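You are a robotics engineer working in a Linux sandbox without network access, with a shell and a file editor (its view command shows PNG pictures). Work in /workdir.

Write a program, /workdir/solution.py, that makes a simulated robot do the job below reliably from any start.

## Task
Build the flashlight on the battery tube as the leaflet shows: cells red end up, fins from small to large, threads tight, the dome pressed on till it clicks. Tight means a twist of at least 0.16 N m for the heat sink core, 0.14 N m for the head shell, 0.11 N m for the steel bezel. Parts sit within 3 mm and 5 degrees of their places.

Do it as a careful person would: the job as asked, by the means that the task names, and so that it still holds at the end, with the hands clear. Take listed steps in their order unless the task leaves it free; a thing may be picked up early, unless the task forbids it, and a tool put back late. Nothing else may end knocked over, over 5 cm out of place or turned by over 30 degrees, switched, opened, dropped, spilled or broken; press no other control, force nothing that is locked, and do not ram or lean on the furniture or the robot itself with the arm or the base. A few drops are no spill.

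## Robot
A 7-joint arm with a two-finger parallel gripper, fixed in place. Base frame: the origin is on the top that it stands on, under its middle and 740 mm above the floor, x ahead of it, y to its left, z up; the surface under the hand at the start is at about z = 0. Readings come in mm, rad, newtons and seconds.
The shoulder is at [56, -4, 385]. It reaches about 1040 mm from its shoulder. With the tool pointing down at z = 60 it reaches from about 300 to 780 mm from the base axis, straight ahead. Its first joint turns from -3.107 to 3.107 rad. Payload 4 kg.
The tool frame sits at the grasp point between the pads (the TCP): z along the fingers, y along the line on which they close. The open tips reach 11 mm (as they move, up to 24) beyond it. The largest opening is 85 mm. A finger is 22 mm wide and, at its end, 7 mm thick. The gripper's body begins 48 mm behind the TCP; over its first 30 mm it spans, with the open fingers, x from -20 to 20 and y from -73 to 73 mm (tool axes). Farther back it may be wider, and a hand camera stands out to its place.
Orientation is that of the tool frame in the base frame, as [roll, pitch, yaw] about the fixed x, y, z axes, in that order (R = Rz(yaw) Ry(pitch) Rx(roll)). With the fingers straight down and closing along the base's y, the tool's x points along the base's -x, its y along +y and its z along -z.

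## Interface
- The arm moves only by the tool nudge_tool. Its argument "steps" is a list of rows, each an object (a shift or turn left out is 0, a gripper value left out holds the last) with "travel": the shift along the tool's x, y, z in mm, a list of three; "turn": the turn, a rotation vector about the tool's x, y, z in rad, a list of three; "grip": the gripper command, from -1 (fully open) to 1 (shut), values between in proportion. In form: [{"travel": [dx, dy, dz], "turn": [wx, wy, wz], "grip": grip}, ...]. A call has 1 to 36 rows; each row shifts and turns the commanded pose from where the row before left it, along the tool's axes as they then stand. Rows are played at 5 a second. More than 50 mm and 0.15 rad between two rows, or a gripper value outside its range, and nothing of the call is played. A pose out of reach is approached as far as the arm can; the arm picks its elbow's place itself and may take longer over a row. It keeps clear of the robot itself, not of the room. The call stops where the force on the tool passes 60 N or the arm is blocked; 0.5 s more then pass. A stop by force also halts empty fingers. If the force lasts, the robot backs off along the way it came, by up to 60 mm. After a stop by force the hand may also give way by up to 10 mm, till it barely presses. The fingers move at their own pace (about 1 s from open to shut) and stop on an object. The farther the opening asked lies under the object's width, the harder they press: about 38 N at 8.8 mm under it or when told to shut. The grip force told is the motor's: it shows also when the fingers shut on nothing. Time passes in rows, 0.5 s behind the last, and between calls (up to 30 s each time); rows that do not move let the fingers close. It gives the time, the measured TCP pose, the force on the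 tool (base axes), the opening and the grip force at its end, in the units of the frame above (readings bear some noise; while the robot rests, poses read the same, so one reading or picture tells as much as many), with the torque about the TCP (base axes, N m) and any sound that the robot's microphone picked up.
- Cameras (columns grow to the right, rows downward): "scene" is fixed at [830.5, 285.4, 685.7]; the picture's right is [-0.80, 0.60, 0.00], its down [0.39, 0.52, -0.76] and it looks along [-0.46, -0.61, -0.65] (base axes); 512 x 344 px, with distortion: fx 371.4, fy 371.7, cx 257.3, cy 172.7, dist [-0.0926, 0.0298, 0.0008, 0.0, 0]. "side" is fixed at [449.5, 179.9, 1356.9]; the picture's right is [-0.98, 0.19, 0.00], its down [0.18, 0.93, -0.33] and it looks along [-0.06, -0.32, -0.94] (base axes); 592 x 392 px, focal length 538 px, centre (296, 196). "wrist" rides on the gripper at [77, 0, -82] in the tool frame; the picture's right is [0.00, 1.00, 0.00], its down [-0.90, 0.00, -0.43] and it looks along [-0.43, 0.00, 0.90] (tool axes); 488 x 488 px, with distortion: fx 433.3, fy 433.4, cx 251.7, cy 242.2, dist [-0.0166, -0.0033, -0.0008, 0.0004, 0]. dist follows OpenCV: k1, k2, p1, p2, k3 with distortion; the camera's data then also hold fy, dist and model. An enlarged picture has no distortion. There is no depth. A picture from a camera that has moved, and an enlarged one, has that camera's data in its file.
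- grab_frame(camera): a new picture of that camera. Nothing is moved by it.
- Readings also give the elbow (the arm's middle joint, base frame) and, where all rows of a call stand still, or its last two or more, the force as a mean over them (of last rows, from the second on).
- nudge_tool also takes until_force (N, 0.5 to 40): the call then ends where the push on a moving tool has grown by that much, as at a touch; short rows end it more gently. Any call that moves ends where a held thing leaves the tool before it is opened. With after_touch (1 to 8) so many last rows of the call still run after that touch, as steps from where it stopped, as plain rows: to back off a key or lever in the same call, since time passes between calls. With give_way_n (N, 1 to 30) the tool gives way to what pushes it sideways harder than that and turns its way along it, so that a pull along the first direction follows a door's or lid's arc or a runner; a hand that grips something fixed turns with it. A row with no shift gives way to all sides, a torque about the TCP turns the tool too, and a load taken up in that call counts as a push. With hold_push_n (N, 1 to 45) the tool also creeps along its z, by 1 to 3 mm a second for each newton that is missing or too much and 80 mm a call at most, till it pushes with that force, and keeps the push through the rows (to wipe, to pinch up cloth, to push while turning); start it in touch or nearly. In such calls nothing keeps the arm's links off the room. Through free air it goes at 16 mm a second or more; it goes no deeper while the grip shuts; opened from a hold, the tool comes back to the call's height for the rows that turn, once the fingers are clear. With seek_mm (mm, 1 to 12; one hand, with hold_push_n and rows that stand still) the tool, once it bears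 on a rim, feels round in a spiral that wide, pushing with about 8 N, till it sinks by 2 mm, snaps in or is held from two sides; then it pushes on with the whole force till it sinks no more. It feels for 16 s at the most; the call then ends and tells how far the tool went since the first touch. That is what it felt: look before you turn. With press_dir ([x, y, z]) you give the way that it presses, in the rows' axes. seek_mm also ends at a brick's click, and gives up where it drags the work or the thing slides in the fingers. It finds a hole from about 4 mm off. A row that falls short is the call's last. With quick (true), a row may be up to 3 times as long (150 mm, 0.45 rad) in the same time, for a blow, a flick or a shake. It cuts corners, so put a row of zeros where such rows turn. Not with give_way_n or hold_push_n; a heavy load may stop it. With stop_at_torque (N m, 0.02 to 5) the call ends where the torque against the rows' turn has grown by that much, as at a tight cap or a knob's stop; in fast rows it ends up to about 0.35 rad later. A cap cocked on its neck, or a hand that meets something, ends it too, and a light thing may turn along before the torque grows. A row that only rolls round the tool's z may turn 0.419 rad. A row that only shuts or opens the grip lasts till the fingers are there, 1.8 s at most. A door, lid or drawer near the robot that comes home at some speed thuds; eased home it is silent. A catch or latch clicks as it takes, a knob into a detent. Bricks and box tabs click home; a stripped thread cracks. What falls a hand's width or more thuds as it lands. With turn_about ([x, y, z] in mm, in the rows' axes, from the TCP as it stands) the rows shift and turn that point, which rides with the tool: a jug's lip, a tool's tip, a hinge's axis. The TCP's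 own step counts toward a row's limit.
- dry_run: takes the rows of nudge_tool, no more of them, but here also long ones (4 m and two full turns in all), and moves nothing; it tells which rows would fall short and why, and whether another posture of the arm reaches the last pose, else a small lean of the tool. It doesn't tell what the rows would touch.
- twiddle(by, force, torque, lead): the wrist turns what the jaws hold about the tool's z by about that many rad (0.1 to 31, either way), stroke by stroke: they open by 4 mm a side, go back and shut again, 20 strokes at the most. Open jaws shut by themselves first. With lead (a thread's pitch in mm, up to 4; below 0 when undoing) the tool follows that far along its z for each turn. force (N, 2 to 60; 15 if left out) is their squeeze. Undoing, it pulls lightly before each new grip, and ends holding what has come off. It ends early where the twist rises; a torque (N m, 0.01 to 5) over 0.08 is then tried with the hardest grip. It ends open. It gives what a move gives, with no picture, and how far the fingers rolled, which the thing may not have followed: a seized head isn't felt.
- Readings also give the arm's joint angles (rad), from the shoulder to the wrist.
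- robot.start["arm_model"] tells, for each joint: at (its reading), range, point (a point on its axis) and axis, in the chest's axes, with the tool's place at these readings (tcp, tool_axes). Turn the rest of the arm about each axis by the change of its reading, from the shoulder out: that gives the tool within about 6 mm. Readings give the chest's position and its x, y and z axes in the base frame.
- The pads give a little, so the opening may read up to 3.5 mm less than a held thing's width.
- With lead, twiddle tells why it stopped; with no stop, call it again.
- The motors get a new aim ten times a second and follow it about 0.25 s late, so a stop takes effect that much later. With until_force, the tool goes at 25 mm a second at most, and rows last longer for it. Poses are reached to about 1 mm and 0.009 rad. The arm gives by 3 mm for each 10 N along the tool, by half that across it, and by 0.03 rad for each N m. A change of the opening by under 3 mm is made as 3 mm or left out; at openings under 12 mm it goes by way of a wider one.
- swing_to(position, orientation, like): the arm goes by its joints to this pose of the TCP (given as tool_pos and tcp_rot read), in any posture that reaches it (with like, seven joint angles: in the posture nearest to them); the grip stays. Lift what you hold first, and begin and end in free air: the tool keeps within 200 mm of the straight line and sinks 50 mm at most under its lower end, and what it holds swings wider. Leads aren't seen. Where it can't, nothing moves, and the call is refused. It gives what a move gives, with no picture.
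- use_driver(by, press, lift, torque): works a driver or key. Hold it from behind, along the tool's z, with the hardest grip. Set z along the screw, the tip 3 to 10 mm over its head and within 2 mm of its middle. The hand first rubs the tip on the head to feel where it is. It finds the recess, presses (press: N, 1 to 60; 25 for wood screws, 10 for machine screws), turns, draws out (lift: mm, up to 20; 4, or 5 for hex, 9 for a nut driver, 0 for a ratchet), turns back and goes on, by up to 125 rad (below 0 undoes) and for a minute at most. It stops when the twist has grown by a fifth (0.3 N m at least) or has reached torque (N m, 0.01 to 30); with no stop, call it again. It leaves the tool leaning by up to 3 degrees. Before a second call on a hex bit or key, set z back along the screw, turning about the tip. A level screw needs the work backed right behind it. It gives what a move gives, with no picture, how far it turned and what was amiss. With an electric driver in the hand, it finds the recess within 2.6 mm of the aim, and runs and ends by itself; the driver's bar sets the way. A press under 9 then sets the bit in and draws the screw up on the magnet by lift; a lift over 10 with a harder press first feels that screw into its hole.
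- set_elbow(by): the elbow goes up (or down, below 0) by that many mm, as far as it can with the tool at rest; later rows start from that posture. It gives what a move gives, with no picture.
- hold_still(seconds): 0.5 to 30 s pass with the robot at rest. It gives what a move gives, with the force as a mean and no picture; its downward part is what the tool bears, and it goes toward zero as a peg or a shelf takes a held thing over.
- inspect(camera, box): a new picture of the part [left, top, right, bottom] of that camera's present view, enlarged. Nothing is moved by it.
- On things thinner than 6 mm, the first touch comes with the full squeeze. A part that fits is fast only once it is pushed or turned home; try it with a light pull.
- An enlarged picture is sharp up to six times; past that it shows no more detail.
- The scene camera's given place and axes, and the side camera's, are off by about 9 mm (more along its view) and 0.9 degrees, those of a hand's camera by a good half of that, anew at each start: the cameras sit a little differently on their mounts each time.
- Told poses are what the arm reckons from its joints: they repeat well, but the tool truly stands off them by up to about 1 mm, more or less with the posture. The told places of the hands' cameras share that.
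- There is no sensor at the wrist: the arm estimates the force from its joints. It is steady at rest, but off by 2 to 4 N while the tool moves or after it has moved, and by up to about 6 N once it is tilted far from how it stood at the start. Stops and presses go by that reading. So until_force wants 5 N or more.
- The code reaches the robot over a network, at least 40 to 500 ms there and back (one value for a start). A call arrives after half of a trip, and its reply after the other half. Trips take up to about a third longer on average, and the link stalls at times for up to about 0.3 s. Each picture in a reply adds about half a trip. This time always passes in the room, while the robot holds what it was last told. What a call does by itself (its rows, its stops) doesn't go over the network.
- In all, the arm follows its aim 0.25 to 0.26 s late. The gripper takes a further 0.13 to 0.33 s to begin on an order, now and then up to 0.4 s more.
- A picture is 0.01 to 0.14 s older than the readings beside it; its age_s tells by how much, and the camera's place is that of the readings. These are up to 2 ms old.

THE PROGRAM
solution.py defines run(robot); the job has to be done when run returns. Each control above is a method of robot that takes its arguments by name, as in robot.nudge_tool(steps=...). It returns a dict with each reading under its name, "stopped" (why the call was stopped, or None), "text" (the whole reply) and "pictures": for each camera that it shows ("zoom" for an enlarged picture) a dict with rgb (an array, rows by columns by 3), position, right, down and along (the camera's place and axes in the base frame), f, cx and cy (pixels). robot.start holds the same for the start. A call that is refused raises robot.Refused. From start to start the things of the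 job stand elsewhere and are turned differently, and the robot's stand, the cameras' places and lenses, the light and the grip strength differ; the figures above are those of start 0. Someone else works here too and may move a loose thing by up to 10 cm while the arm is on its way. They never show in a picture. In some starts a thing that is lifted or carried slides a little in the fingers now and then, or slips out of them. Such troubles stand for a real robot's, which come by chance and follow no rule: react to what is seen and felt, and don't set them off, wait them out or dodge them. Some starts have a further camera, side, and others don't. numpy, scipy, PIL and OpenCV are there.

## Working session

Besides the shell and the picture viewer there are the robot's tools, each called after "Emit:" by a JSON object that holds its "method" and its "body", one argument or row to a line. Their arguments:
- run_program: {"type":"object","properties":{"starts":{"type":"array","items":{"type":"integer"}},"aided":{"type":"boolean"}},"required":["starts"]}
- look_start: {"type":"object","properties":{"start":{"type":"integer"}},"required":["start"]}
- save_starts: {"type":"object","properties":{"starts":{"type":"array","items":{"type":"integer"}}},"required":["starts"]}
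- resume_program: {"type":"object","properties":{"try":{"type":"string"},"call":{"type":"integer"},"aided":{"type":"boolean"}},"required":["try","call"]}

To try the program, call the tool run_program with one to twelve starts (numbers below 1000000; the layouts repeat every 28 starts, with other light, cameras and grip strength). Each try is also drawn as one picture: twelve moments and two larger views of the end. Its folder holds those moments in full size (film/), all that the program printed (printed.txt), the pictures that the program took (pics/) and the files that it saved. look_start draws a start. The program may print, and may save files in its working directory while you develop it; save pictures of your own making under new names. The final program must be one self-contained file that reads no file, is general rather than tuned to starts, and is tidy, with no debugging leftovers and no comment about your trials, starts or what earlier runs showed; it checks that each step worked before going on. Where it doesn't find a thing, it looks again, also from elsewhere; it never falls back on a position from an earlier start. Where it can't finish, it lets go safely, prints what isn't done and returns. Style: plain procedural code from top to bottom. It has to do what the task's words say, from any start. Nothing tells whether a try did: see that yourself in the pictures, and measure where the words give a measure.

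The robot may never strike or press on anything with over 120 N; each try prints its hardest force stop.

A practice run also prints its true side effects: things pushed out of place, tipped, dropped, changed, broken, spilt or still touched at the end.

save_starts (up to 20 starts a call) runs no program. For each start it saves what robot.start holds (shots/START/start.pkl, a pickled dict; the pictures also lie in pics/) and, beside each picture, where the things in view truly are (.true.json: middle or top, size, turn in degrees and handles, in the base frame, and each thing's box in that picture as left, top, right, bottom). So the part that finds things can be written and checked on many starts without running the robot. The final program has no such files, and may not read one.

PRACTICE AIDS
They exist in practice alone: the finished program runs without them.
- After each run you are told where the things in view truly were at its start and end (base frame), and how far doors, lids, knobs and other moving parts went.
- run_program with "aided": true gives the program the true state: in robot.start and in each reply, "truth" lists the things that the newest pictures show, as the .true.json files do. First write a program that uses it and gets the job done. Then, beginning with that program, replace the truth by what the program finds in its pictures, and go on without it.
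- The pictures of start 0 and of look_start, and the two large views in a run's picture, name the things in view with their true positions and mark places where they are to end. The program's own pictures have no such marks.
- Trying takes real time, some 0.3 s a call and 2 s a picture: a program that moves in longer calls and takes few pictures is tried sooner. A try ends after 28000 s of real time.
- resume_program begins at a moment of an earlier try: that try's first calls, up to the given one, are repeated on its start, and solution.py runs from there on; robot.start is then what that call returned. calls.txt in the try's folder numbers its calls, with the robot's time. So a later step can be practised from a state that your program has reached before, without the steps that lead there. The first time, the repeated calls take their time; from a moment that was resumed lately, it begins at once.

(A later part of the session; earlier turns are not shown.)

```bash
cd /workdir; cat src/10_head* src/12_parts* src/20_arm* src/30_camera*
```

```text
"""Build the finned flashlight on its battery tube.

The wrist camera is first calibrated on the screws of the tube's base plate, then the bench is
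surveyed. Every part is a solid of revolution, so one outline per part serves to find it, to measure
it in the fingers and to check its seat. Units are mm, rad and N; a part's pose is the middle of its
underside and its axis, a tool pose is the TCP and a rotation matrix.
"""
from types import SimpleNamespace

import cv2
import numpy as np
from scipy.optimize import least_squares
from scipy.spatial.transform import Rotation

UP = np.array([0.0, 0.0, 1.0])
DOWNWARD = np.diag([-1.0, 1.0, -1.0])

# The arm and its hand.
SHOULDER = np.array([60.0, 0.0, 384.7])
UPPER_ARM, FOREARM, HAND = 420.8, 314.3, 309.5
JOINT_LOW = np.array([-3.05, -2.19, -3.05, 0.04, -3.05, -2.04, -3.05])
JOINT_HIGH = np.array([3.05, 2.19, 3.05, 2.53, 3.05, 2.04, 3.05])
CAMERA_PLACE = np.array([77.0, 0.0, -82.0])
CAMERA_AXES = Rotation.from_euler("zy", [90, -25.5], degrees=True).as_matrix()
WIDE_OPEN = 85.0
TIP_REACH = ([0, 10, 21, 32.5, 42.3, 53.2, 64.4, 74.5, 85], [23.8, 24.2, 24.1, 23.3, 22.2, 20.5, 17.8, 15, 11])

# The tube on its base plate; heights are over the bench.
SCREWS = np.array([[43, 39, 10], [-43, 39, 10], [-43, -39, 10], [43, -39, 10.0]])
POCKET_RADIUS, POCKET_FLOOR, TUBE_TOP = 11.5, 16.0, 85.3
MAT_TOP, LEAFLET_SLOPE = 6.0, 2.5
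TUBE_ON_BENCH, BACK_WALL, SIDE_WALL = np.array([-18.0, 59.0, 0.0]), -348.0, -620.0

# The robot's own base plate, which overhangs the bench, and the post on it.
PEDESTAL = np.array([[x, y, 100.0] for x in (-82, 121) for y in (-136, 210)])
PEDESTAL_GAP, POST = 62.0, np.array([-45.0, 175.0, 0.0])

# Colours as log(red / green), log(blue / green) and log(brightness / the bench's): low and high limits.
PAINTS = {
    "wood": ((0.03, -0.37, -1.1), (0.17, -0.12, 0.6)),
    "mat": ((-0.5, 0.04, -1.6), (-0.2, 0.22, 0.3)),
    "yellow": ((-0.05, -2.5, -1.3), (0.45, -0.38, 0.9)),
    "red": ((0.34, -0.55, -1.5), (2.0, 0.2, 0.6)),
    "copper": ((0.19, -0.7, -1.3), (0.8, -0.14, 0.9)),
    "green": ((-1.8, -1.5, -1.6), (-0.13, -0.12, 0.6)),
    "blue": ((-1.4, 0.28, -1.8), (-0.2, 1.4, 0.4)),
    "white": ((-0.13, -0.13, -0.25), (0.07, 0.08, 1.0)),
    "grey": ((-0.22, -0.12, -1.0), (0.07, 0.11, 0.4)),
    "glass": ((-0.3, -0.14, -0.9), (-0.02, 0.17, 0.4)),
    "metal": ((-0.2, -0.15, -1.0), (0.12, 0.15, 1.2)),
    "black": ((-0.26, -0.15, -4.0), (0.15, 0.3, -0.5)),
}

# Outlines as (radius, height, paint of the face that follows), from the underside outward, up and back.
# A paint that ends in "~" marks a corner that shows no edge.
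OUTLINES = {
    "tube": [(0, 10, "~"), (25.3, 10, "black~"), (25.3, 76.2, ""), (23.8, 76.6, "metal"), (23.7, 84, ""), (23, 85, ""),
             (21.9, 85, ""), (21.7, 16, "~"), (0, 16, "")],
    "cell": [(0, 0, ""), (9.2, 0.2, "yellow"), (9.2, 53.1, "red"), (9.2, 58.8, "yellow"), (9.2, 64.3, "yellow"),
             (7.6, 65, "red"), (3.4, 65, ""), (0, 65, "")],
    "board": [(0, 0, "green"), (6, 0, "yellow"), (17, 0, "green"), (20.6, 0, ""), (20.6, 2, "~"), (20.3, 2.2, "yellow"),
              (18, 2.2, "green"), (9.6, 2.2, "~"), (9.6, 12.5, "black"), (3, 12.5, "~"), (2.7, 14, "yellow"), (0, 14, "")],
    "core": [(0, 9.2, ""), (24.1, 9.2, "black"), (24, 0, "black"), (27, 0.2, "black"), (27, 12.4, "black~"), (26.5, 13, "black"),
             (17, 13, "metal"), (17, 64, ""), (16.3, 64.3, "metal~"), (16.3, 70.9, ""), (14.3, 71, ""), (13.4, 70, "~"), (13.4, 66.7, ""),
             (0, 66.7, "")],
    "dimmer": [(17.6, 0.5, "blue"), (25.7, 0, "blue"), (25.8, 9, "blue"), (24.8, 10, "blue"), (18.4, 10, "blue"), (17.6, 9, "blue")],
    "spacer": [(17.7, 0, "black"), (22, 0.6, "black"), (22, 4.3, "black"), (21.4, 5, "black~"), (18.2, 5, "~"), (17.6, 4.3, "black")],
    "small fin": [(17.5, 0.9, "copper~"), (23.4, 0, ""), (23.4, 7.8, "copper"), (18.4, 8, ""), (17.5, 7.1, "")],
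    "medium fin": [(17.5, 0.9, "copper~"), (26.1, 0, ""), (26.1, 7.8, "copper"), (18.4, 8, ""), (17.5, 7.1, "")],
    "large fin": [(17.5, 0.9, "copper~"), (28.9, 0, ""), (28.9, 7.8, "copper"), (18.4, 8, ""), (17.5, 7.1, "")],
    "pill": [(0, 0, "yellow"), (13, 0.7, "yellow"), (13, 9.3, ""), (11.5, 11, "white"), (2.4, 11, "~"), (1.6, 14, "yellow~"),
             (0, 14.5, "")],
    "centring ring": [(4, 0, "white~"), (8, 0.6, "grey"), (8, 4.1, ""), (7.2, 5, "white"), (4.8, 5, ""), (3.9, 4.1, "")],
    "shell": [(17.3, 0.7, "black"), (23.6, 0.5, "black"), (23.6, 8, "black~"), (28.7, 22, "black~"), (28.6, 30, "black"),
              (26.6, 30, "metal"), (26.6, 37.2, ""), (25.5, 38.2, ""), (24.6, 38, "black"), (24.6, 24, "black~"), (17.3, 9, "black~")],
    "reflector": [(8.7, 0.6, ""), (12, 0.3, ""), (23.9, 20.2, ""), (23.8, 32.3, ""), (22.6, 32.3, ""), (8.7, 5.3, "")],
    "gasket": [(21.4, 3.3, "green~"), (24.4, 3, "green~"), (24.4, 0, "green~"), (26.2, 0, "green"), (26.2, 7.8, "green"),
               (24.4, 7.5, "green"), (24.6, 4.5, "green"), (21.4, 4.7, "")],
    "lens": [(0, 0, ""), (23.3, 0.5, ""), (23.6, 6, ""), (20, 7.2, "glass~"), (0, 11, "")],
    "lens on stand": [(0, -7.5, ""), (17.8, -7.5, ""), (17.8, -0.1, "grey"), (0, -0.1, ""), (0, 0, ""), (23.3, 0.5, ""),
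                      (23.6, 6, "mat"), (20, 6, "~"), (0, 11, "")],
    "bezel": [(27, 0.3, "metal"), (29.6, 0.3, ""), (29.6, 27.9, ""), (27.6, 30, "metal"), (22.2, 30, ""), (21.4, 29.1, ""),
              (21.4, 24.3, ""), (27, 24.3, "~")],
    "dome": [(0, 0, "white"), (21.5, 0.5, "grey"), (21.5, 5.5, "~"), (24, 5.5, "grey"), (23.9, 22.3, "white~"), (22.5, 26, "white~"),
             (19.8, 28.7, "white~"), (15, 30.3, "white~"), (0, 33, "")],
}

# Plain rings are the same either way up.
REVERSIBLE = ("dimmer", "spacer", "small fin", "medium fin", "large fin", "centring ring", "gasket")

# The parts in the leaflet's order.
ORDER = ["cell", "cell", "cell", "board", "core", "dimmer", "spacer", "small fin", "spacer", "medium fin", "spacer",
         "large fin", "pill", "centring ring", "shell", "reflector", "gasket", "lens", "bezel", "dome"]
STANDS = {"spacer": 14, "small fin": 14, "medium fin": 14, "large fin": 14, "centring ring": 14, "gasket": 11, "lens": 14}
SEARCH_ORDER = [("board", "dimmer", "gasket", "small fin", "medium fin", "large fin", "spacer"),
                ("cell", "pill", "core", "shell", "reflector", "bezel", "dome", "lens"), ("centring ring",)]

# How well a part has to match: its paint, and its edges and half its paint together. Dark parts show little of either.
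LEAST_MATCH = dict.fromkeys(ORDER, (0.25, 0.9)) | {"cell": (0.24, 0.66), "core": (0.15, 0.68), "shell": (0.05, 0.6),
                                                   "spacer": (0.25, 0.82), "lens": (0.5, 0.85), "bezel": (0.15, 0.68)}

# Per part: its width between the pads, the fingertips' height over its underside, and how far under its width they shut.
GRIPS = {"cell": (18.4, 57, 9), "board": (19.2, 5.5, 9), "core": (34, 40, 9), "dimmer": (51.6, 2, 9), "spacer": (44, 0.7, 9),
         "small fin": (46.8, 1.5, 9), "medium fin": (52.2, 1.5, 9), "large fin": (57.8, 1.5, 9), "pill": (26, 4.5, 9),
         "centring ring": (16, 0.8, 4), "shell": (57.4, 15, 9), "reflector": (47.8, 24, 5), "gasket": (7.7, 1.8, 7.7),
         "gasket on stand": (52.4, -3.8, 1.7), "lens": (47.2, 1.2, 9), "bezel": (59.2, 8, 9), "dome": (48, 10, 5),
         "cell ends": (65, 0, 9), "core ends": (71, 0, 9), "board rim": (41.2, 0, 9)}
HOVER = 60.0

# How far the fingers may slant against a part as it is fitted, and the rings that slide down the core.
SLANTS = dict.fromkeys(ORDER, 0.27) | {"core": 0.1, "shell": 0.1, "bezel": 0.1, "centring ring": 0.15, "gasket": 0.15, "lens": 0.15}
SLIDERS = ("dimmer", "spacer", "small fin", "medium fin", "large fin")

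# Heights of each part's underside: seated, where it first meets the work, and where the hand can lower it no further.
SEATS = {"cell": (16, 85.3, 31.5), "board": (81, 85.3, 81), "core": (76.6, 85.3, 81.9), "dimmer": (89.6, 147.6, 89.6),
         "spacer": (99.6, 147.6, 99.6), "small fin": (104.6, 147.6, 104.6), "medium fin": (117.6, 147.6, 117.6),
         "large fin": (130.6, 147.6, 130.6), "pill": (143.2, 147.6, 143.2), "centring ring": (154.2, 157.7, 154.2),
         "shell": (139.4, 159, 144.7), "reflector": (154.1, 177.6, 154.1), "gasket": (183.1, 186.4, 184.4),
         "lens": (187.8, 191.1, 189.9), "bezel": (170, 199.4, 175.1), "dome": (194.6, 200, 195.9)}
THREADS = {"core": 0.16, "shell": 0.14, "bezel": 0.11}


# ---------------------------------------------------------------- geometry

def unit(vector):
    return np.asarray(vector, float) / np.linalg.norm(vector)


def turned(rotation_vector):
    return Rotation.from_rotvec(rotation_vector).as_matrix()


def about_y(angle):
    return turned([0, angle, 0])


def about_z(angle):
    return turned([0, 0, angle])


def angle_between(a, b):
    return float(np.arccos(np.clip(np.dot(a, b), -1, 1)))


def frame_of(axis):
    """The rotation that takes the vertical to this axis by the shortest way."""
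    hinge = np.cross(UP, axis)
    if np.linalg.norm(hinge) < 1e-9:
        return np.eye(3) if axis[2] > 0 else DOWNWARD
    return turned(unit(hinge) * angle_between(UP, axis))


def tip_reach(opening):
    return float(np.interp(opening, *TIP_REACH))


def joints_for(pos, rot, margin=0.05):
    """Joint angles for a tool pose with the elbow straight up, or None if it is out of reach."""
    wrist = pos - HAND * rot[:, 2] - SHOULDER
    cosine = (wrist @ wrist - UPPER_ARM ** 2 - FOREARM ** 2) / (2 * UPPER_ARM * FOREARM)
    if cosine > 0.975:
        return None
    q1, q4 = np.arctan2(wrist[1], wrist[0]), np.arccos(max(cosine, -1))
    q2 = np.arctan2(np.hypot(*wrist[:2]), wrist[2]) - np.arctan2(FOREARM * np.sin(q4), UPPER_ARM + FOREARM * np.cos(q4))
    rest = (about_z(q1) @ about_y(q2 + q4)).T @ rot @ np.diag([-1, -1, 1])
    side = 1 if rest[0, 2] >= 0 else -1
    q5 = -np.arctan2(side * rest[1, 2], side * rest[0, 2])
    q6 = side * np.arccos(np.clip(rest[2, 2], -1, 1))
    q7 = -np.arctan2(side * rest[2, 1], -side * rest[2, 0])
    joints = np.array([q1, q2, 0, q4, q5, q6, q7])
    return joints if np.all(joints > JOINT_LOW + margin) and np.all(joints < JOINT_HIGH - margin) else None


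def pose_for(joints):
    upper = about_z(joints[0]) @ about_y(joints[1])
    fore = upper @ about_z(-joints[2]) @ about_y(joints[3])
    rot = fore @ about_z(-joints[4]) @ about_y(joints[5]) @ about_z(-joints[6]) @ np.diag([-1, -1, 1])
    return SHOULDER + UPPER_ARM * upper[:, 2] + FOREARM * fore[:, 2] + HAND * rot[:, 2], rot


# ---------------------------------------------------------------- moving the arm

def heed(job, reply):
    """Take over the readings of a reply."""
    job.pos = np.array(reply["tool_pos"])
    job.rot = Rotation.from_euler("xyz", reply["tcp_rot"]).as_matrix()
    job.joints = np.array(reply["joint angles"])
    job.opening = reply["gripper_width"]
    job.heard += " ".join(line for line in reply["text"].splitlines() if line.startswith("heard"))
    return reply


def lose_aim(job):
    """After a stop the commanded pose is known only roughly, from where the tool stands."""
    job.aim, job.aim_known = (job.pos, job.rot), False


def grip_value(opening):
    return float(np.clip(1 - 2 * opening / WIDE_OPEN, -1, 1))


def between(start, end, step=45.0, turn=0.14):
    """Poses on the straight way from start (left out) to end."""
    spin = Rotation.from_matrix(start[1].T @ end[1]).as_rotvec()
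    count = int(max(1, np.ceil(np.linalg.norm(end[0] - start[0]) / step), np.ceil(np.linalg.norm(spin) / turn)))
    return [(start[0] + (end[0] - start[0]) * share, start[1] @ turned(spin * share))
            for share in np.arange(1, count + 1) / count]


def follow(job, poses, opening=None, **options):
    """Run through the poses, one row each, till the end or a stop."""
    for first in range(0, len(poses), 36):
        rows = []
        for pos, rot in poses[first:first + 36]:
            rows.append({"travel": (job.aim[1].T @ (pos - job.aim[0])).round(4).tolist(),
                         "turn": Rotation.from_matrix(job.aim[1].T @ rot).as_rotvec().round(6).tolist()})
            job.aim = (pos, rot)
        if opening is not None:
            rows[0]["grip"] = grip_value(opening)
        reply = heed(job, job.robot.nudge_tool(steps=rows, **options))
        if reply["stopped"] or np.linalg.norm(job.pos - job.aim[0]) > 15:
            lose_aim(job)
            break
    return reply


def shift(job, offset, step=45.0, **options):
    return follow(job, between(job.aim, (job.aim[0] + offset, job.aim[1]), step), **options)


def set_jaws(job, opening):
    return heed(job, job.robot.nudge_tool(steps=[{"grip": grip_value(opening)}]))


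def reset_posture(job, slack):
    """Bring the elbow up with the tool in place, which also makes the commanded pose known again."""
    pos, rot = job.aim
    joints = joints_for(pos, rot, 0)
    drift = 0 if joints is None else np.abs(joints - job.joints).max()
    if joints is None or drift < slack and (job.aim_known or slack > 0.3):
        return
    rise = max(60 * drift - headroom(job, joint_way(job.joints, joints)), 0)
    trace("posture", job.aim_known, job.joints - joints, round(rise)) if drift > 0.7 or rise else None
    if rise and (drift < 0.5 or joints_for(pos + rise * UP, rot, 0) is None or shift(job, rise * UP)["stopped"]):
        return
    goal, joints = job.aim, joints_for(*job.aim, 0)
    swung = swing(job, goal, joints)
    if not swung and drift > 2:
        unwind(job, goal, joints)
    elif not swung:
        heed(job, job.robot.set_elbow(by=300))
    sink(job, rise)


def unwind(job, pose, joints):
    """Reach a posture that is too far for one swing: the wrist is stretched nearly straight and turned over by stages."""
    trace("unwind", job.joints, joints)
    stretched = [np.r_[arm[:4], wrist[4], np.copysign(0.3, job.joints[5]), wrist[6]]
                 for arm, wrist in ((job.joints, job.joints), (joints, job.joints), (joints, joints))]
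    for stage in [stretched[0], *np.linspace(stretched[1], stretched[2], 9), (stretched[2] + 2 * joints) / 3]:
        swing(job, pose_for(stage), stage)
    if not swing(job, pose, joints):
        follow(job, between(job.aim, pose))


def swing(job, pose, joints):
    """Go to a pose by the joints, in the posture nearest to these; False if that is refused."""
    try:
        reply = job.robot.swing_to(position=pose[0].tolist(), like=joints.tolist(),
                                   orientation=Rotation.from_matrix(pose[1]).as_euler("xyz").tolist())
    except job.robot.Refused as refusal:
        trace("refused", refusal)
        return False
    job.aim, job.aim_known = pose, True
    if heed(job, reply)["stopped"]:
        lose_aim(job)
    return True


def joint_way(start, goal):
    count = int(np.abs(goal - start).max() / 0.03) + 2
    return [pose_for(start + (goal - start) * share) for share in np.linspace(0, 1, count)]


def plan_way(job, pos, rot):
    """The way over everything to a pose: the room under it, the rise before it, the fall after it, and its poses."""
    ends = [{lift: joints_for(p + lift * UP, r, 0) for lift in range(0, 331, 30)} for p, r in (job.aim, (pos, rot))]
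    ends[0] = {lift: joints for lift, joints in ends[0].items() if joints is not None} or {0: job.joints}
    best = (-np.inf, 0, 0, [(pos, rot)])
    for rise, fall in sorted(((a, b) for a in ends[0] for b in ends[1] if ends[1][b] is not None), key=sum):
        way = joint_way(ends[0][rise], ends[1][fall])
        room = headroom(job, way[::2], best[0])
        if room > best[0]:
            best = (room, rise, fall, way)
        if room > 25:
            break
    return best


def as_rows(start, way):
    """Poses along a finely sampled way, one for each row."""
    poses = [start]
    for pose, following in zip(way, way[1:] + [None]):
        if following is None or len(between(poses[-1], following)) > 1:
            poses += between(poses[-1], pose)
    return poses[1:]


def sink(job, depth):
    """Go straight down, feeling the way wherever there is little room."""
    close = np.clip(15 - headroom(job, [(job.aim[0] - depth * UP, job.aim[1])]), 0, depth)
    if depth > close and shift(job, (close - depth) * UP)["stopped"]:
        return
    if close:
        shift(job, -close * UP, 10, until_force=10)


def travel(job, pos, rot, opening=None):
    """Go to a pose over everything that is in the way: up, across and down.

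    The arm lets its elbow sink as the hand turns, so the way is taken in short legs.
    """
    if joints_for(pos, rot, 0) is None:
        return False
    if opening is not None and abs(opening - job.opening) > 3:
        set_jaws(job, opening)
    room, rise, fall, way = plan_way(job, pos, rot)
    if room < min(-150, headroom(job, [job.aim]) - 5):
        trace("no way", round(room), pos)
        return False
    if rise and shift(job, rise * UP)["stopped"]:
        return False
    reset_posture(job, 0.7)
    poses, care = as_rows(job.aim, way), {"until_force": 15} if room < 0 else {}
    for leg in np.array_split(np.arange(len(poses)), 1 + len(poses) // 11):
        if follow(job, [poses[index] for index in leg], **care)["stopped"] or np.linalg.norm(job.pos - poses[leg[-1]][0]) > 15:
            trace("fell short", round(room), job.pos, poses[leg[-1]][0], job.joints, joints_for(*poses[leg[-1]], 0))
            return False
        reset_posture(job, 0.4 if leg[-1] < len(poses) - 1 else 0.15)
    sink(job, fall)
    trace("tight way", round(room), job.pos - pos) if room < 0 or np.linalg.norm(job.pos - pos) > 4 else None
    return np.linalg.norm(job.pos - pos) < 8


# ---------------------------------------------------------------- pictures

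def as_view(picture):
    """A picture as a pinhole view: eye, axes (right, down, along) and lens matrix."""
    lens = np.array([[picture["f"], 0, picture["cx"]], [0, picture.get("fy", picture["f"]), picture["cy"]], [0, 0, 1]])
    rgb = np.ascontiguousarray(picture["rgb"])
    if picture.get("dist") is not None:
        rgb = cv2.undistort(rgb, lens, np.array(picture["dist"], float))
    left, _, right = np.linalg.svd(np.stack([picture["right"], picture["down"], picture["along"]], 1))
    told = (np.array(picture["position"], float), left @ right)
    return SimpleNamespace(rgb=rgb, lens=lens, told=told, eye=told[0], axes=told[1], tool=None, maps={})


def forget_maps(views):
    for view in views:
        view.maps.clear()


def remount(told, error):
    """A camera's true place and axes, from the told ones and the error of its mount."""
    return told[0] + told[1] @ error[:3], told[1] @ turned(error[3:6])


def project(view, points):
    local = (points - view.eye) @ view.axes @ view.lens.T
    return local[..., :2] / np.maximum(local[..., 2:], 1)


def ray_to_level(view, pixel, z):
    ray = view.axes @ np.linalg.solve(view.lens, [pixel[0], pixel[1], 1])
    return view.eye + ray * (z - view.eye[2]) / ray[2]


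def sheet(centre, yaw, half_size, grain):
    """A level raster round a centre; its matrix takes (column, row, 1) to base x, y."""
    count = (2 * np.array(half_size) / grain).astype(int) + 1
    steps = about_z(yaw)[:2, :2] * grain
    return SimpleNamespace(size=tuple(count.tolist()), grain=grain,
                           matrix=np.column_stack([steps, centre[:2] - steps @ (count - 1) / 2]))


def on_sheet(raster, points):
    return (points[..., :2] - raster.matrix[:, 2]) @ raster.matrix[:, :2] / raster.grain ** 2


def off_sheet(raster, cells):
    return np.asarray(cells, float) @ raster.matrix[:, :2].T + raster.matrix[:, 2]


def flatten(view, image, raster, z):
    """An image of this view, laid out on the raster at height z."""
    plane = np.vstack([raster.matrix, [0, 0, z]]) - np.outer(view.eye, [0, 0, 1])
    return cv2.warpPerspective(image, view.lens @ view.axes.T @ plane, raster.size,
                               flags=cv2.INTER_LINEAR | cv2.WARP_INVERSE_MAP)


def eye_offset(job):
    """The camera's told place lies off the told TCP by a steady shift in the base frame."""
    return np.median(job.eye_offsets, 0)


def look(job, point=None, span=None):
    """A wrist picture, enlarged to show span mm round the point if one is given."""
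    size = job.camera.rgb.shape[0]
    middle, half = np.full(2, size / 2), size / 2 - 1
    if point is not None:
        eye, axes = remount((job.pos + job.rot @ CAMERA_PLACE, job.rot @ CAMERA_AXES), job.mount_error)
        local = job.camera.lens @ axes.T @ (point - eye)
        half = np.clip(span / 2 * job.camera.lens[0, 0] / local[2], size / 12, half)
        middle = np.clip(local[:2] / local[2], half, size - half)
    left, top, side = int(middle[0] - half), int(middle[1] - half), int(2 * half)
    view = as_view(job.robot.inspect(camera="wrist", box=[left, top, left + side, top + side])["pictures"]["zoom"])
    rot = view.told[1] @ CAMERA_AXES.T
    job.eye_offsets.append(view.told[0] - rot @ CAMERA_PLACE - job.pos)
    view.eye, view.axes = remount(view.told, job.mount_error)
    view.eye = view.eye - eye_offset(job)
    view.tool = (view.told[0] - eye_offset(job) - rot @ CAMERA_PLACE, rot)
    view.opening, view.balance = job.opening, job.balance
    return view


def camera_pose(job, point, distance, rot):
    """The tool pose with this rotation whose camera looks at the point from that far."""
    return point - rot @ (CAMERA_PLACE + distance * CAMERA_AXES[:, 2]), rot


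def clear_of_base(job, pos, rot):
    return all(np.linalg.norm((p - SHOULDER)[:2]) > 185 for p in (pos, pos + rot @ CAMERA_PLACE))


def viewpoints(job, point, distance):
    """Poses that look at the point, the steepest and nearest first."""
    straight_down = DOWNWARD @ about_y(-np.arcsin(CAMERA_AXES[0, 2]))
    for slant in (0, 0.17, 0.32, 0.47, 0.62, 0.8):
        choices = []
        for bearing in np.arange(0, 6.28, np.pi / 6) if slant else [0]:
            for spin in np.arange(0, 6.28, np.pi / 6):
                pose = camera_pose(job, point, distance, about_z(bearing) @ about_y(slant) @ about_z(spin) @ straight_down)
                joints = joints_for(*pose, 0.12)
                if joints is not None and clear_of_base(job, *pose) and headroom(job, [pose]) > 20:
                    choices.append((np.abs(joints - job.joints).sum() + 0.5 * abs(joints[6]), pose))
        yield from (pose for _, pose in sorted(choices, key=lambda choice: choice[0])[:2])


def fly_over(job, point, distance):
    """Bring the camera that far from the point, as straight above it as can be."""
    return any(travel(job, *pose, WIDE_OPEN) for pose in viewpoints(job, point, distance))
```

```bash
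cd /workdir; cat src/40_fit* src/45_room*
```

```text
# ---------------------------------------------------------------- measuring a part in pictures

def make_shape(outline, clear):
    """Sample points of a solid of revolution: on its edges, on its painted faces, and its section."""
    corners = np.array([corner[:2] for corner in outline], float)
    shape = SimpleNamespace(radius=corners[:, 0].max(), height=corners[:, 1].max(), corners=corners, flanks=[], paints=[])
    shape.section = np.zeros((int(shape.height * 5) + 8, int(shape.radius * 5) + 5), np.uint8)
    cv2.fillPoly(shape.section, [(corners * 5 + [0, 3]).round().astype(np.int32)], int(not clear))
    shape.section = cv2.erode(shape.section, np.ones((3, 3)))
    sides = np.roll(corners, -1, 0) - corners
    normals = sides[:, ::-1] * [1, -1] / np.linalg.norm(sides, axis=1, keepdims=True)
    edges, faces = [], [np.zeros((0, 3))]
    for index, (r, h, paint) in enumerate(outline):
        if r > 0:
            edges += [(*point, *normals[index - 1], *normals[index], "~" not in paint) for point in ring(r, h, int(24 + 2 * r))]
        length = np.linalg.norm(sides[index])
        rungs = corners[index] + np.outer((np.arange(int(length / 2) + 1) + 0.5) / (int(length / 2) + 1), sides[index])
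        if normals[index, 0] > 0.3 and length > 1.9:
            shape.flanks += [(*rung, *normals[index]) for rung in rungs]
        for rung in rungs[len(rungs) // 4 % 2::2] if paint.strip("~") else []:
            faces.append(ring(*rung, int(6 + rung[0] * min(length, 4) / 4)))
            shape.paints += [paint.strip("~")] * len(faces[-1])
    shape.edges, shape.faces = np.array(edges), np.vstack(faces)
    shape.flanks, shape.paints = np.array(shape.flanks), np.array(shape.paints, str)
    return shape


def ring(r, h, count):
    angles = np.arange(count) * 2 * np.pi / count + h
    return np.stack([r * np.cos(angles), r * np.sin(angles), np.full(count, float(h))], 1)


SHAPES = {name: make_shape(outline, "lens" in name) for name, outline in OUTLINES.items()}


def hull_points(shape, pose):
    local = np.vstack([ring(r, h, 12) for r, h in shape.corners])
    return pose[0] + local @ frame_of(pose[1]).T


def hidden_by(shape, pose, points, eye):
    """Which points this solid hides from the eye."""
    frame = frame_of(pose[1])
    local, eye = ((points - pose[0]) @ frame).astype(np.float32), (eye - pose[0]) @ frame
    rays = (eye - local) / np.linalg.norm(eye - local, axis=1, keepdims=True)
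    near = np.maximum(np.linalg.norm(local - [0, 0, shape.height / 2], axis=1) - np.hypot(shape.radius, shape.height / 2), 0)
    steps = near[:, None] + np.arange(0.7, np.hypot(2 * shape.radius, shape.height), 0.8)
    x, y, z = (local[:, i, None] + steps * rays[:, i, None] for i in range(3))
    return cv2.remap(shape.section, (np.hypot(x, y) * 5).astype(np.float32), (z * 5 + 3).astype(np.float32), cv2.INTER_NEAREST).any(1)


def finger_mask(view):
    if "fingers" not in view.maps:
        mask = view.maps["fingers"] = np.zeros(view.rgb.shape[:2], np.uint8)
        half, tip = view.opening / 2, tip_reach(view.opening)
        for side in (1, -1):
            corners = np.array([(x * a, side * (half + y), tip + z) for a in (1, -1) for x, y, z in
                                ((13, -1.5, 2), (13, 9, 2), (13, 16, -9), (16, -1.5, -45), (20, 36, -55))])
            pixels = project(view, view.tool[0] + corners @ view.tool[1].T)
            cv2.fillConvexPoly(mask, cv2.convexHull(pixels.round().astype(np.int32)), 1)
    return view.maps["fingers"]


def in_sight(view, points, solids):
    """Which points lie in the picture, hidden neither by the fingers nor by the solids."""
    pixels = project(view, points)
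    seen = ((pixels > 3) & (pixels < view.rgb.shape[0] - 4)).all(1)
    if view.tool:
        column, row = np.clip(pixels, 0, view.rgb.shape[0] - 1).astype(int).T
        seen &= (finger_mask(view)[row, column] == 0) | (np.abs((points - view.tool[0]) @ view.tool[1][:, 1]) < view.opening / 2 - 1)
    for shape, pose in solids:
        if seen.any():
            seen[seen] = ~hidden_by(shape, pose, points[seen], view.eye)
    return seen


def contour(view, shape, pose, solids):
    """The visible edge and silhouette points of a part, with their tangents."""
    frame = frame_of(pose[1])
    eye = (view.eye - pose[0]) @ frame
    corners, normals, sharp = shape.edges[:, :3], shape.edges[:, 3:7], shape.edges[:, 7] > 0
    outward = corners * [1, 1, 0] / np.hypot(*corners.T[:2])[:, None]
    facing = normals[:, ::2] * ((eye - corners) * outward).sum(1)[:, None] + normals[:, 1::2] * (eye - corners)[:, 2:]
    shows = (facing.max(1) > 0) & (sharp | (facing.min(1) < 0))
    points, tangents = [corners[shows]], [np.cross(UP, outward[shows])]
    r, h, normal_r, normal_h = shape.flanks.T
    cosine = (normal_r * r - normal_h * (eye[2] - h)) / (normal_r * np.hypot(*eye[:2]) + 1e-9)
    for side in (1, -1):
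        angle = np.arctan2(eye[1], eye[0]) + side * np.arccos(np.clip(cosine, -1, 1))
        points.append(np.stack([r * np.cos(angle), r * np.sin(angle), h], 1)[np.abs(cosine) < 1])
        tangents.append(np.stack([-normal_h * np.cos(angle), -normal_h * np.sin(angle), normal_r], 1)[np.abs(cosine) < 1])
    points, tangents = pose[0] + np.vstack(points) @ frame.T, np.vstack(tangents) @ frame.T
    seen = in_sight(view, points, [(shape, pose), *solids])
    return points[seen], tangents[seen]


def colours(view):
    """The three colour values that PAINTS speaks of, as three images."""
    if "colours" not in view.maps:
        red, green, blue = np.moveaxis(np.log(cv2.GaussianBlur(view.rgb.astype(np.float32), (0, 0), 0.7) + 6), -1, 0)
        values = np.float32([red - green - view.balance[0], blue - green - view.balance[1], (red + green + blue) / 3])
        samples = values[:, ::4, ::4].reshape(3, -1).T
        bench = np.concatenate([samples[((samples > PAINTS[name][0]) & (samples < PAINTS[name][1]))[:, :2].all(1), 2] + darker
                                for name, darker in (("wood", 0), ("mat", 0.28))])
        values[2] -= np.percentile(bench, 65) if len(bench) > 700 else np.log(175)
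        view.maps["colours"] = values
    return view.maps["colours"]


def paint_map(view, paint, window=np.s_[:, :]):
    """How well each pixel in the window matches a paint, from 0 to 1."""
    inside = [np.minimum(values[window] - low, high - values[window]) / softness
              for values, low, high, softness in zip(colours(view), *PAINTS[paint], (0.08, 0.08, 0.25))]
    return np.clip(np.min(inside, 0) + 0.5, 0, 1)


def edge_field(rgb):
    """Thin edges as vectors at twice the angle of their normal, at most 1 long."""
    smooth = cv2.GaussianBlur(np.sqrt(rgb.astype(np.float32) + 4), (0, 0), 1.0)
    gx, gy = cv2.Sobel(smooth, -1, 1, 0), cv2.Sobel(smooth, -1, 0, 1)
    field = np.dstack([(gx * gx - gy * gy).sum(-1), 2 * (gx * gy).sum(-1)])
    power = np.hypot(field[..., 0], field[..., 1]) + 1e-9
    angle = np.arctan2(field[..., 1], field[..., 0]) / 2
    y, x = np.indices(power.shape, np.float32)
    ridge = np.ones(power.shape, bool)
    for side in (1, -1):
        ridge &= power >= cv2.remap(power, x + side * np.cos(angle), y + side * np.sin(angle), cv2.INTER_LINEAR)
    strength = np.sqrt(power)
    noise = max(np.percentile(strength, 35), 0.12)
    return field * (ridge * np.clip((strength / noise - 2) / 4, 0, 1) / power)[..., None].astype(np.float32)


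def edge_map(view, blur, window=np.s_[:, :]):
    if "edges" not in view.maps:
        view.maps["edges"] = edge_field(view.rgb)
    return cv2.GaussianBlur(view.maps["edges"][window], (0, 0), blur) * np.float32(2.4 * blur)


def pixels_per_mm(view, point):
    return view.lens[0, 0] / max((point - view.eye) @ view.axes[:, 2], 1)


def pixel_motion(view, points, pivot, moves):
    """The pixels of points and how each of the six moves (a shift and a turn about the pivot) displaces them."""
    pixels = project(view, points)
    shifted = points[None] + 0.01 * (moves[:, None, :3] + np.cross(moves[:, None, 3:], points - pivot))
    return pixels.astype(np.float32), ((project(view, shifted) - pixels) * 100).astype(np.float32)


def probes_for(view, shape, pose, solids, pivot, moves, blur_mm):
    """The edge and paint probes of one view, and what its edges tell about the six moves."""
    blur = max(blur_mm * pixels_per_mm(view, pivot), 0.8)
    points, tangents = contour(view, shape, pose, solids)
    if len(points) < 12:
        return [], np.zeros((6, 6))
    pixels, motion = pixel_motion(view, points, pivot, moves)
    corner = np.float32(np.maximum(pixels.min(0) - 9 * blur - 5, 0).round())
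    (left, top), (right, bottom) = corner.astype(int), (pixels.max(0) + 9 * blur + 5).astype(int)
    window = np.s_[top:bottom, left:right]
    along = project(view, points + 0.01 * tangents) - project(view, points)
    normal = np.arctan2(along[:, 1], along[:, 0]) + np.pi / 2
    probes = [(edge_map(view, blur, window), pixels - corner, motion, np.float32([np.cos(2 * normal), np.sin(2 * normal)]).T)]
    across = (motion * np.stack([np.cos(normal), np.sin(normal)], 1)).sum(-1) / blur
    faces = pose[0] + shape.faces @ frame_of(pose[1]).T
    seen = in_sight(view, faces, [(shape, pose), *solids])
    for paint in sorted(set(shape.paints[seen])):
        pixels, motion = pixel_motion(view, faces[seen & (shape.paints == paint)], pivot, moves)
        image = cv2.GaussianBlur(paint_map(view, paint, window), (0, 0), blur if blur_mm > 0.5 else 0.3)
        probes.append((image, pixels - corner, motion, None))
    return probes, across @ across.T / len(points)


def rate(probes, trials):
    """For each trial move the mean match of the edges and of the paint."""
    sums, counts = np.zeros((2, len(trials))), np.zeros((2, 1))
    for image, pixels, motion, normals in probes:
        spots = pixels + (trials.astype(np.float32) @ motion.reshape(6, -1)).reshape(len(trials), -1, 2)
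        values = cv2.remap(image, spots, None, cv2.INTER_LINEAR)
        if normals is not None:
            x, y = values[..., 0], values[..., 1]
            values = np.tanh(1.5 * np.maximum(2 * (x * normals[:, 0] + y * normals[:, 1]) - np.sqrt(x * x + y * y), 0))
        sums[int(normals is None)] += values.sum(1)
        counts[int(normals is None)] += len(pixels)
    return sums / np.maximum(counts, 1)


def fit_pose(shape, pose, views, spread, frame=np.eye(3), solids=(), finest=0.2):
    """Fit a part to the pictures from a pose that is good to about spread (three shifts and turns in frame).

    Gives the pose and how well its edges and its paint match, each from 0 to 1.
    """
    random = np.random.default_rng(0)
    spread, drift = np.array(spread, float), np.zeros(6)
    blur_mm = max(0.6 * max(np.median(spread[:3]), np.median(spread[3:]) * shape.radius / 2), 2 * finest)
    first = True
    while True:
        pivot = pose[0] + pose[1] * shape.height * 0.7
        moves = np.kron(np.eye(2), frame.T) * spread[:, None]
        moves[:, 3:] -= np.outer(moves[:, 3:] @ pose[1], pose[1])
        looks = [probes_for(view, shape, pose, solids, pivot, moves, blur_mm) for view in views]
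        probes = [probe for found, _ in looks for probe in found]
        if not probes:
            return SimpleNamespace(pose=pose, edges=0.0, paint=0.0)
        whiten = np.linalg.cholesky(np.linalg.inv(sum(known for _, known in looks) / len(looks) * 2 + np.eye(6)))
        best = np.zeros(6)
        for count, size in ((120, 2.0), (40, 1.0), (30, 0.6), (30, 0.3)) if first else ((30, 1.0), (30, 0.6), (30, 0.35), (30, 0.2)):
            noise = random.standard_normal((count, 6)) @ whiten.T * size
            trials = best + np.vstack([noise, -noise])
            edges, paint = rate(probes, trials)
            merit = edges + min(0.5, blur_mm ** 2) * paint - 0.004 * ((drift + trials) ** 2).sum(1)
            best = trials[np.argsort(-merit)[:3 if count > 50 else 10]].mean(0)
        drift, first = drift + best, False
        step = best @ moves
        pose = (pivot + step[:3] + turned(step[3:]) @ (pose[0] - pivot), turned(step[3:]) @ pose[1])
        if blur_mm <= finest:
            edges, paint = rate(probes, best[None])[:, 0]
            return SimpleNamespace(pose=pose, edges=edges, paint=paint if len(shape.paints) else edges)
        blur_mm = max(blur_mm / 1.7, finest)


# ---------------------------------------------------------------- keeping clear of things

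def box_points(x, y, z, pitch):
    """Points on the faces of a box and of its mirror image across the plane y = 0."""
    ticks = [np.linspace(low, high, int((high - low) / pitch) + 2) for low, high in (x, y, z)]
    points = np.stack(np.meshgrid(*ticks), -1).reshape(-1, 3)
    points = points[(np.isclose(points, points.min(0)) | np.isclose(points, points.max(0))).any(1)]
    return np.vstack([points, points * [1, -1, 1]])


def finger_points(opening, pitch=4):
    half, tip = opening / 2, tip_reach(opening)
    return np.vstack([box_points((-11, 11), (half, half + 7), (tip - 10, tip), pitch),
                      box_points((-11, 11), (half, half + 14), (tip - 42, tip - 10), 2 * pitch)])


def hand_points(opening):
    half, tip = opening / 2, tip_reach(opening)
    return np.vstack([box_points((-16, 16), (half, half + 32), (tip - 62, tip - 42), 14),
                      box_points((-20, 20), (0, 73), (-100, -48), 16),
                      box_points((65, 102), (0, 15), (-105, -64), 16),
                      box_points((35, 80), (0, 48), (-170, -105), 25),
                      box_points((-55, 45), (0, 45), (-355, -85), 30)])


def height_over(job, heights, points):
    """How far each point is above a height map of the bench."""
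    cells = np.clip(on_sheet(job.ground, points).round().astype(int), 0, np.array(job.ground.size) - 1)
    return points[..., 2] - heights[cells[..., 1], cells[..., 0]]


def headroom(job, poses, floor=-np.inf):
    """The least room under the hand and what it holds in these poses; gives up once it is under floor."""
    points = np.vstack([finger_points(job.opening, 12), hand_points(job.opening)])
    if job.held:
        points = np.vstack([points, hull_points(job.held.shape, job.held.in_hand)])
    least = np.inf
    for pos, rot in poses:
        least = min(least, height_over(job, job.skyline, pos + points @ rot.T).min())
        if least < floor:
            break
    return least


def votes(job, views, images, z):
    """All over the bench at height z: the sum of the views' images, and how many of the views see the place."""
    hits = sum(flatten(view, image * (1 - finger_mask(view)), job.ground, z) for view, image in zip(views, images))
    return hits, sum(flatten(view, np.float32(1 - finger_mask(view)), job.ground, z) for view in views)


def bareness(view, window=np.s_[:, :]):
    return np.maximum(paint_map(view, "wood", window), paint_map(view, "mat", window))


def floor_under(job, points):
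    return points[..., 2] - height_over(job, job.floor, points)


def map_bench(job, views):
    """Height maps of the bench: floor has the mats, the plate and the leaflet, clutter all that stands out, bulk its large areas."""
    hits, seen = votes(job, views, [paint_map(view, "mat") for view in views], MAT_TOP)
    mask = cv2.morphologyEx(np.uint8(hits > 0.5 * seen + 0.1), cv2.MORPH_OPEN, np.ones((3, 3)))
    job.floor = np.zeros(mask.shape, np.float32)
    for rim in cv2.findContours(mask, cv2.RETR_EXTERNAL, cv2.CHAIN_APPROX_SIMPLE)[0]:
        if cv2.contourArea(rim) * job.ground.grain ** 2 > 15000:
            cv2.fillConvexPoly(job.floor, cv2.boxPoints(cv2.minAreaRect(rim)).round().astype(np.int32), MAT_TOP)
    raise_to(job, job.floor, job.tube + SCREWS * [1.19, 1.21, 1] @ about_z(job.plate_yaw).T)
    raise_to(job, job.floor, job.tube + ring(39, 24, 24))

    hits, seen = votes(job, views, [bareness(view) ** 3 for view in views], 4)
    covered = cv2.morphologyEx(np.uint8(hits <= 0.5 * seen), cv2.MORPH_CLOSE, np.ones((3, 3)))
    job.bulk = cv2.morphologyEx(covered, cv2.MORPH_OPEN, np.ones((60, 60))) * 999.0
    job.clutter = cv2.morphologyEx(covered, cv2.MORPH_OPEN, np.ones((4, 4))) * np.float32(22)
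    back = job.ground.size[1] // 2 - 30
    leaning = np.cumsum(job.bulk[back::-1] > 0, 0) * LEAFLET_SLOPE * job.ground.grain
    job.floor[back::-1] = np.maximum(job.floor[back::-1], np.minimum(leaning, 320))
    raise_to(job, job.clutter, job.tube + ring(70, 0, 16), erase=True)


def raise_to(job, heights, points, margin=0, erase=False):
    """Raise a height map to the top of these points all over their outline; or clear it there."""
    outline = cv2.convexHull(on_sheet(job.ground, points).round().astype(np.int32))
    mask = cv2.fillConvexPoly(np.zeros(heights.shape, np.uint8), outline, 1)
    if margin:
        cv2.polylines(mask, [outline], True, 1, int(2 * margin / job.ground.grain))
    heights[mask > 0] = 0 if erase else np.maximum(heights[mask > 0], points[:, 2].max())


def widened(job, heights, margin):
    size = 2 * int(margin / job.ground.grain) + 1
    return cv2.dilate(heights, cv2.getStructuringElement(cv2.MORPH_ELLIPSE, (size, size)))


def known_heights(job, without=None):
    """The floor with the walls, the emptied stands and all the known parts but one."""
    heights = np.maximum(job.floor, np.maximum(job.walls, job.stack))
    for points in job.stands:
        raise_to(job, heights, points)
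    for item in job.loose:
        if item is not without and item is not job.held:
            raise_to(job, heights, hull_points(item.shape, item.pose))
    return heights


def add_to_stack(job, name, seat):
    job.built.append(new_item(name, SHAPES[name], (seat, UP)))
    for r, h in SHAPES[name].corners:
        raise_to(job, job.stack, seat + ring(r, h, 24))


def update_skyline(job):
    heights = np.maximum(known_heights(job), np.maximum(job.clutter, 75 * (job.clutter > 0)))
    job.skyline = widened(job, heights, 16)
```

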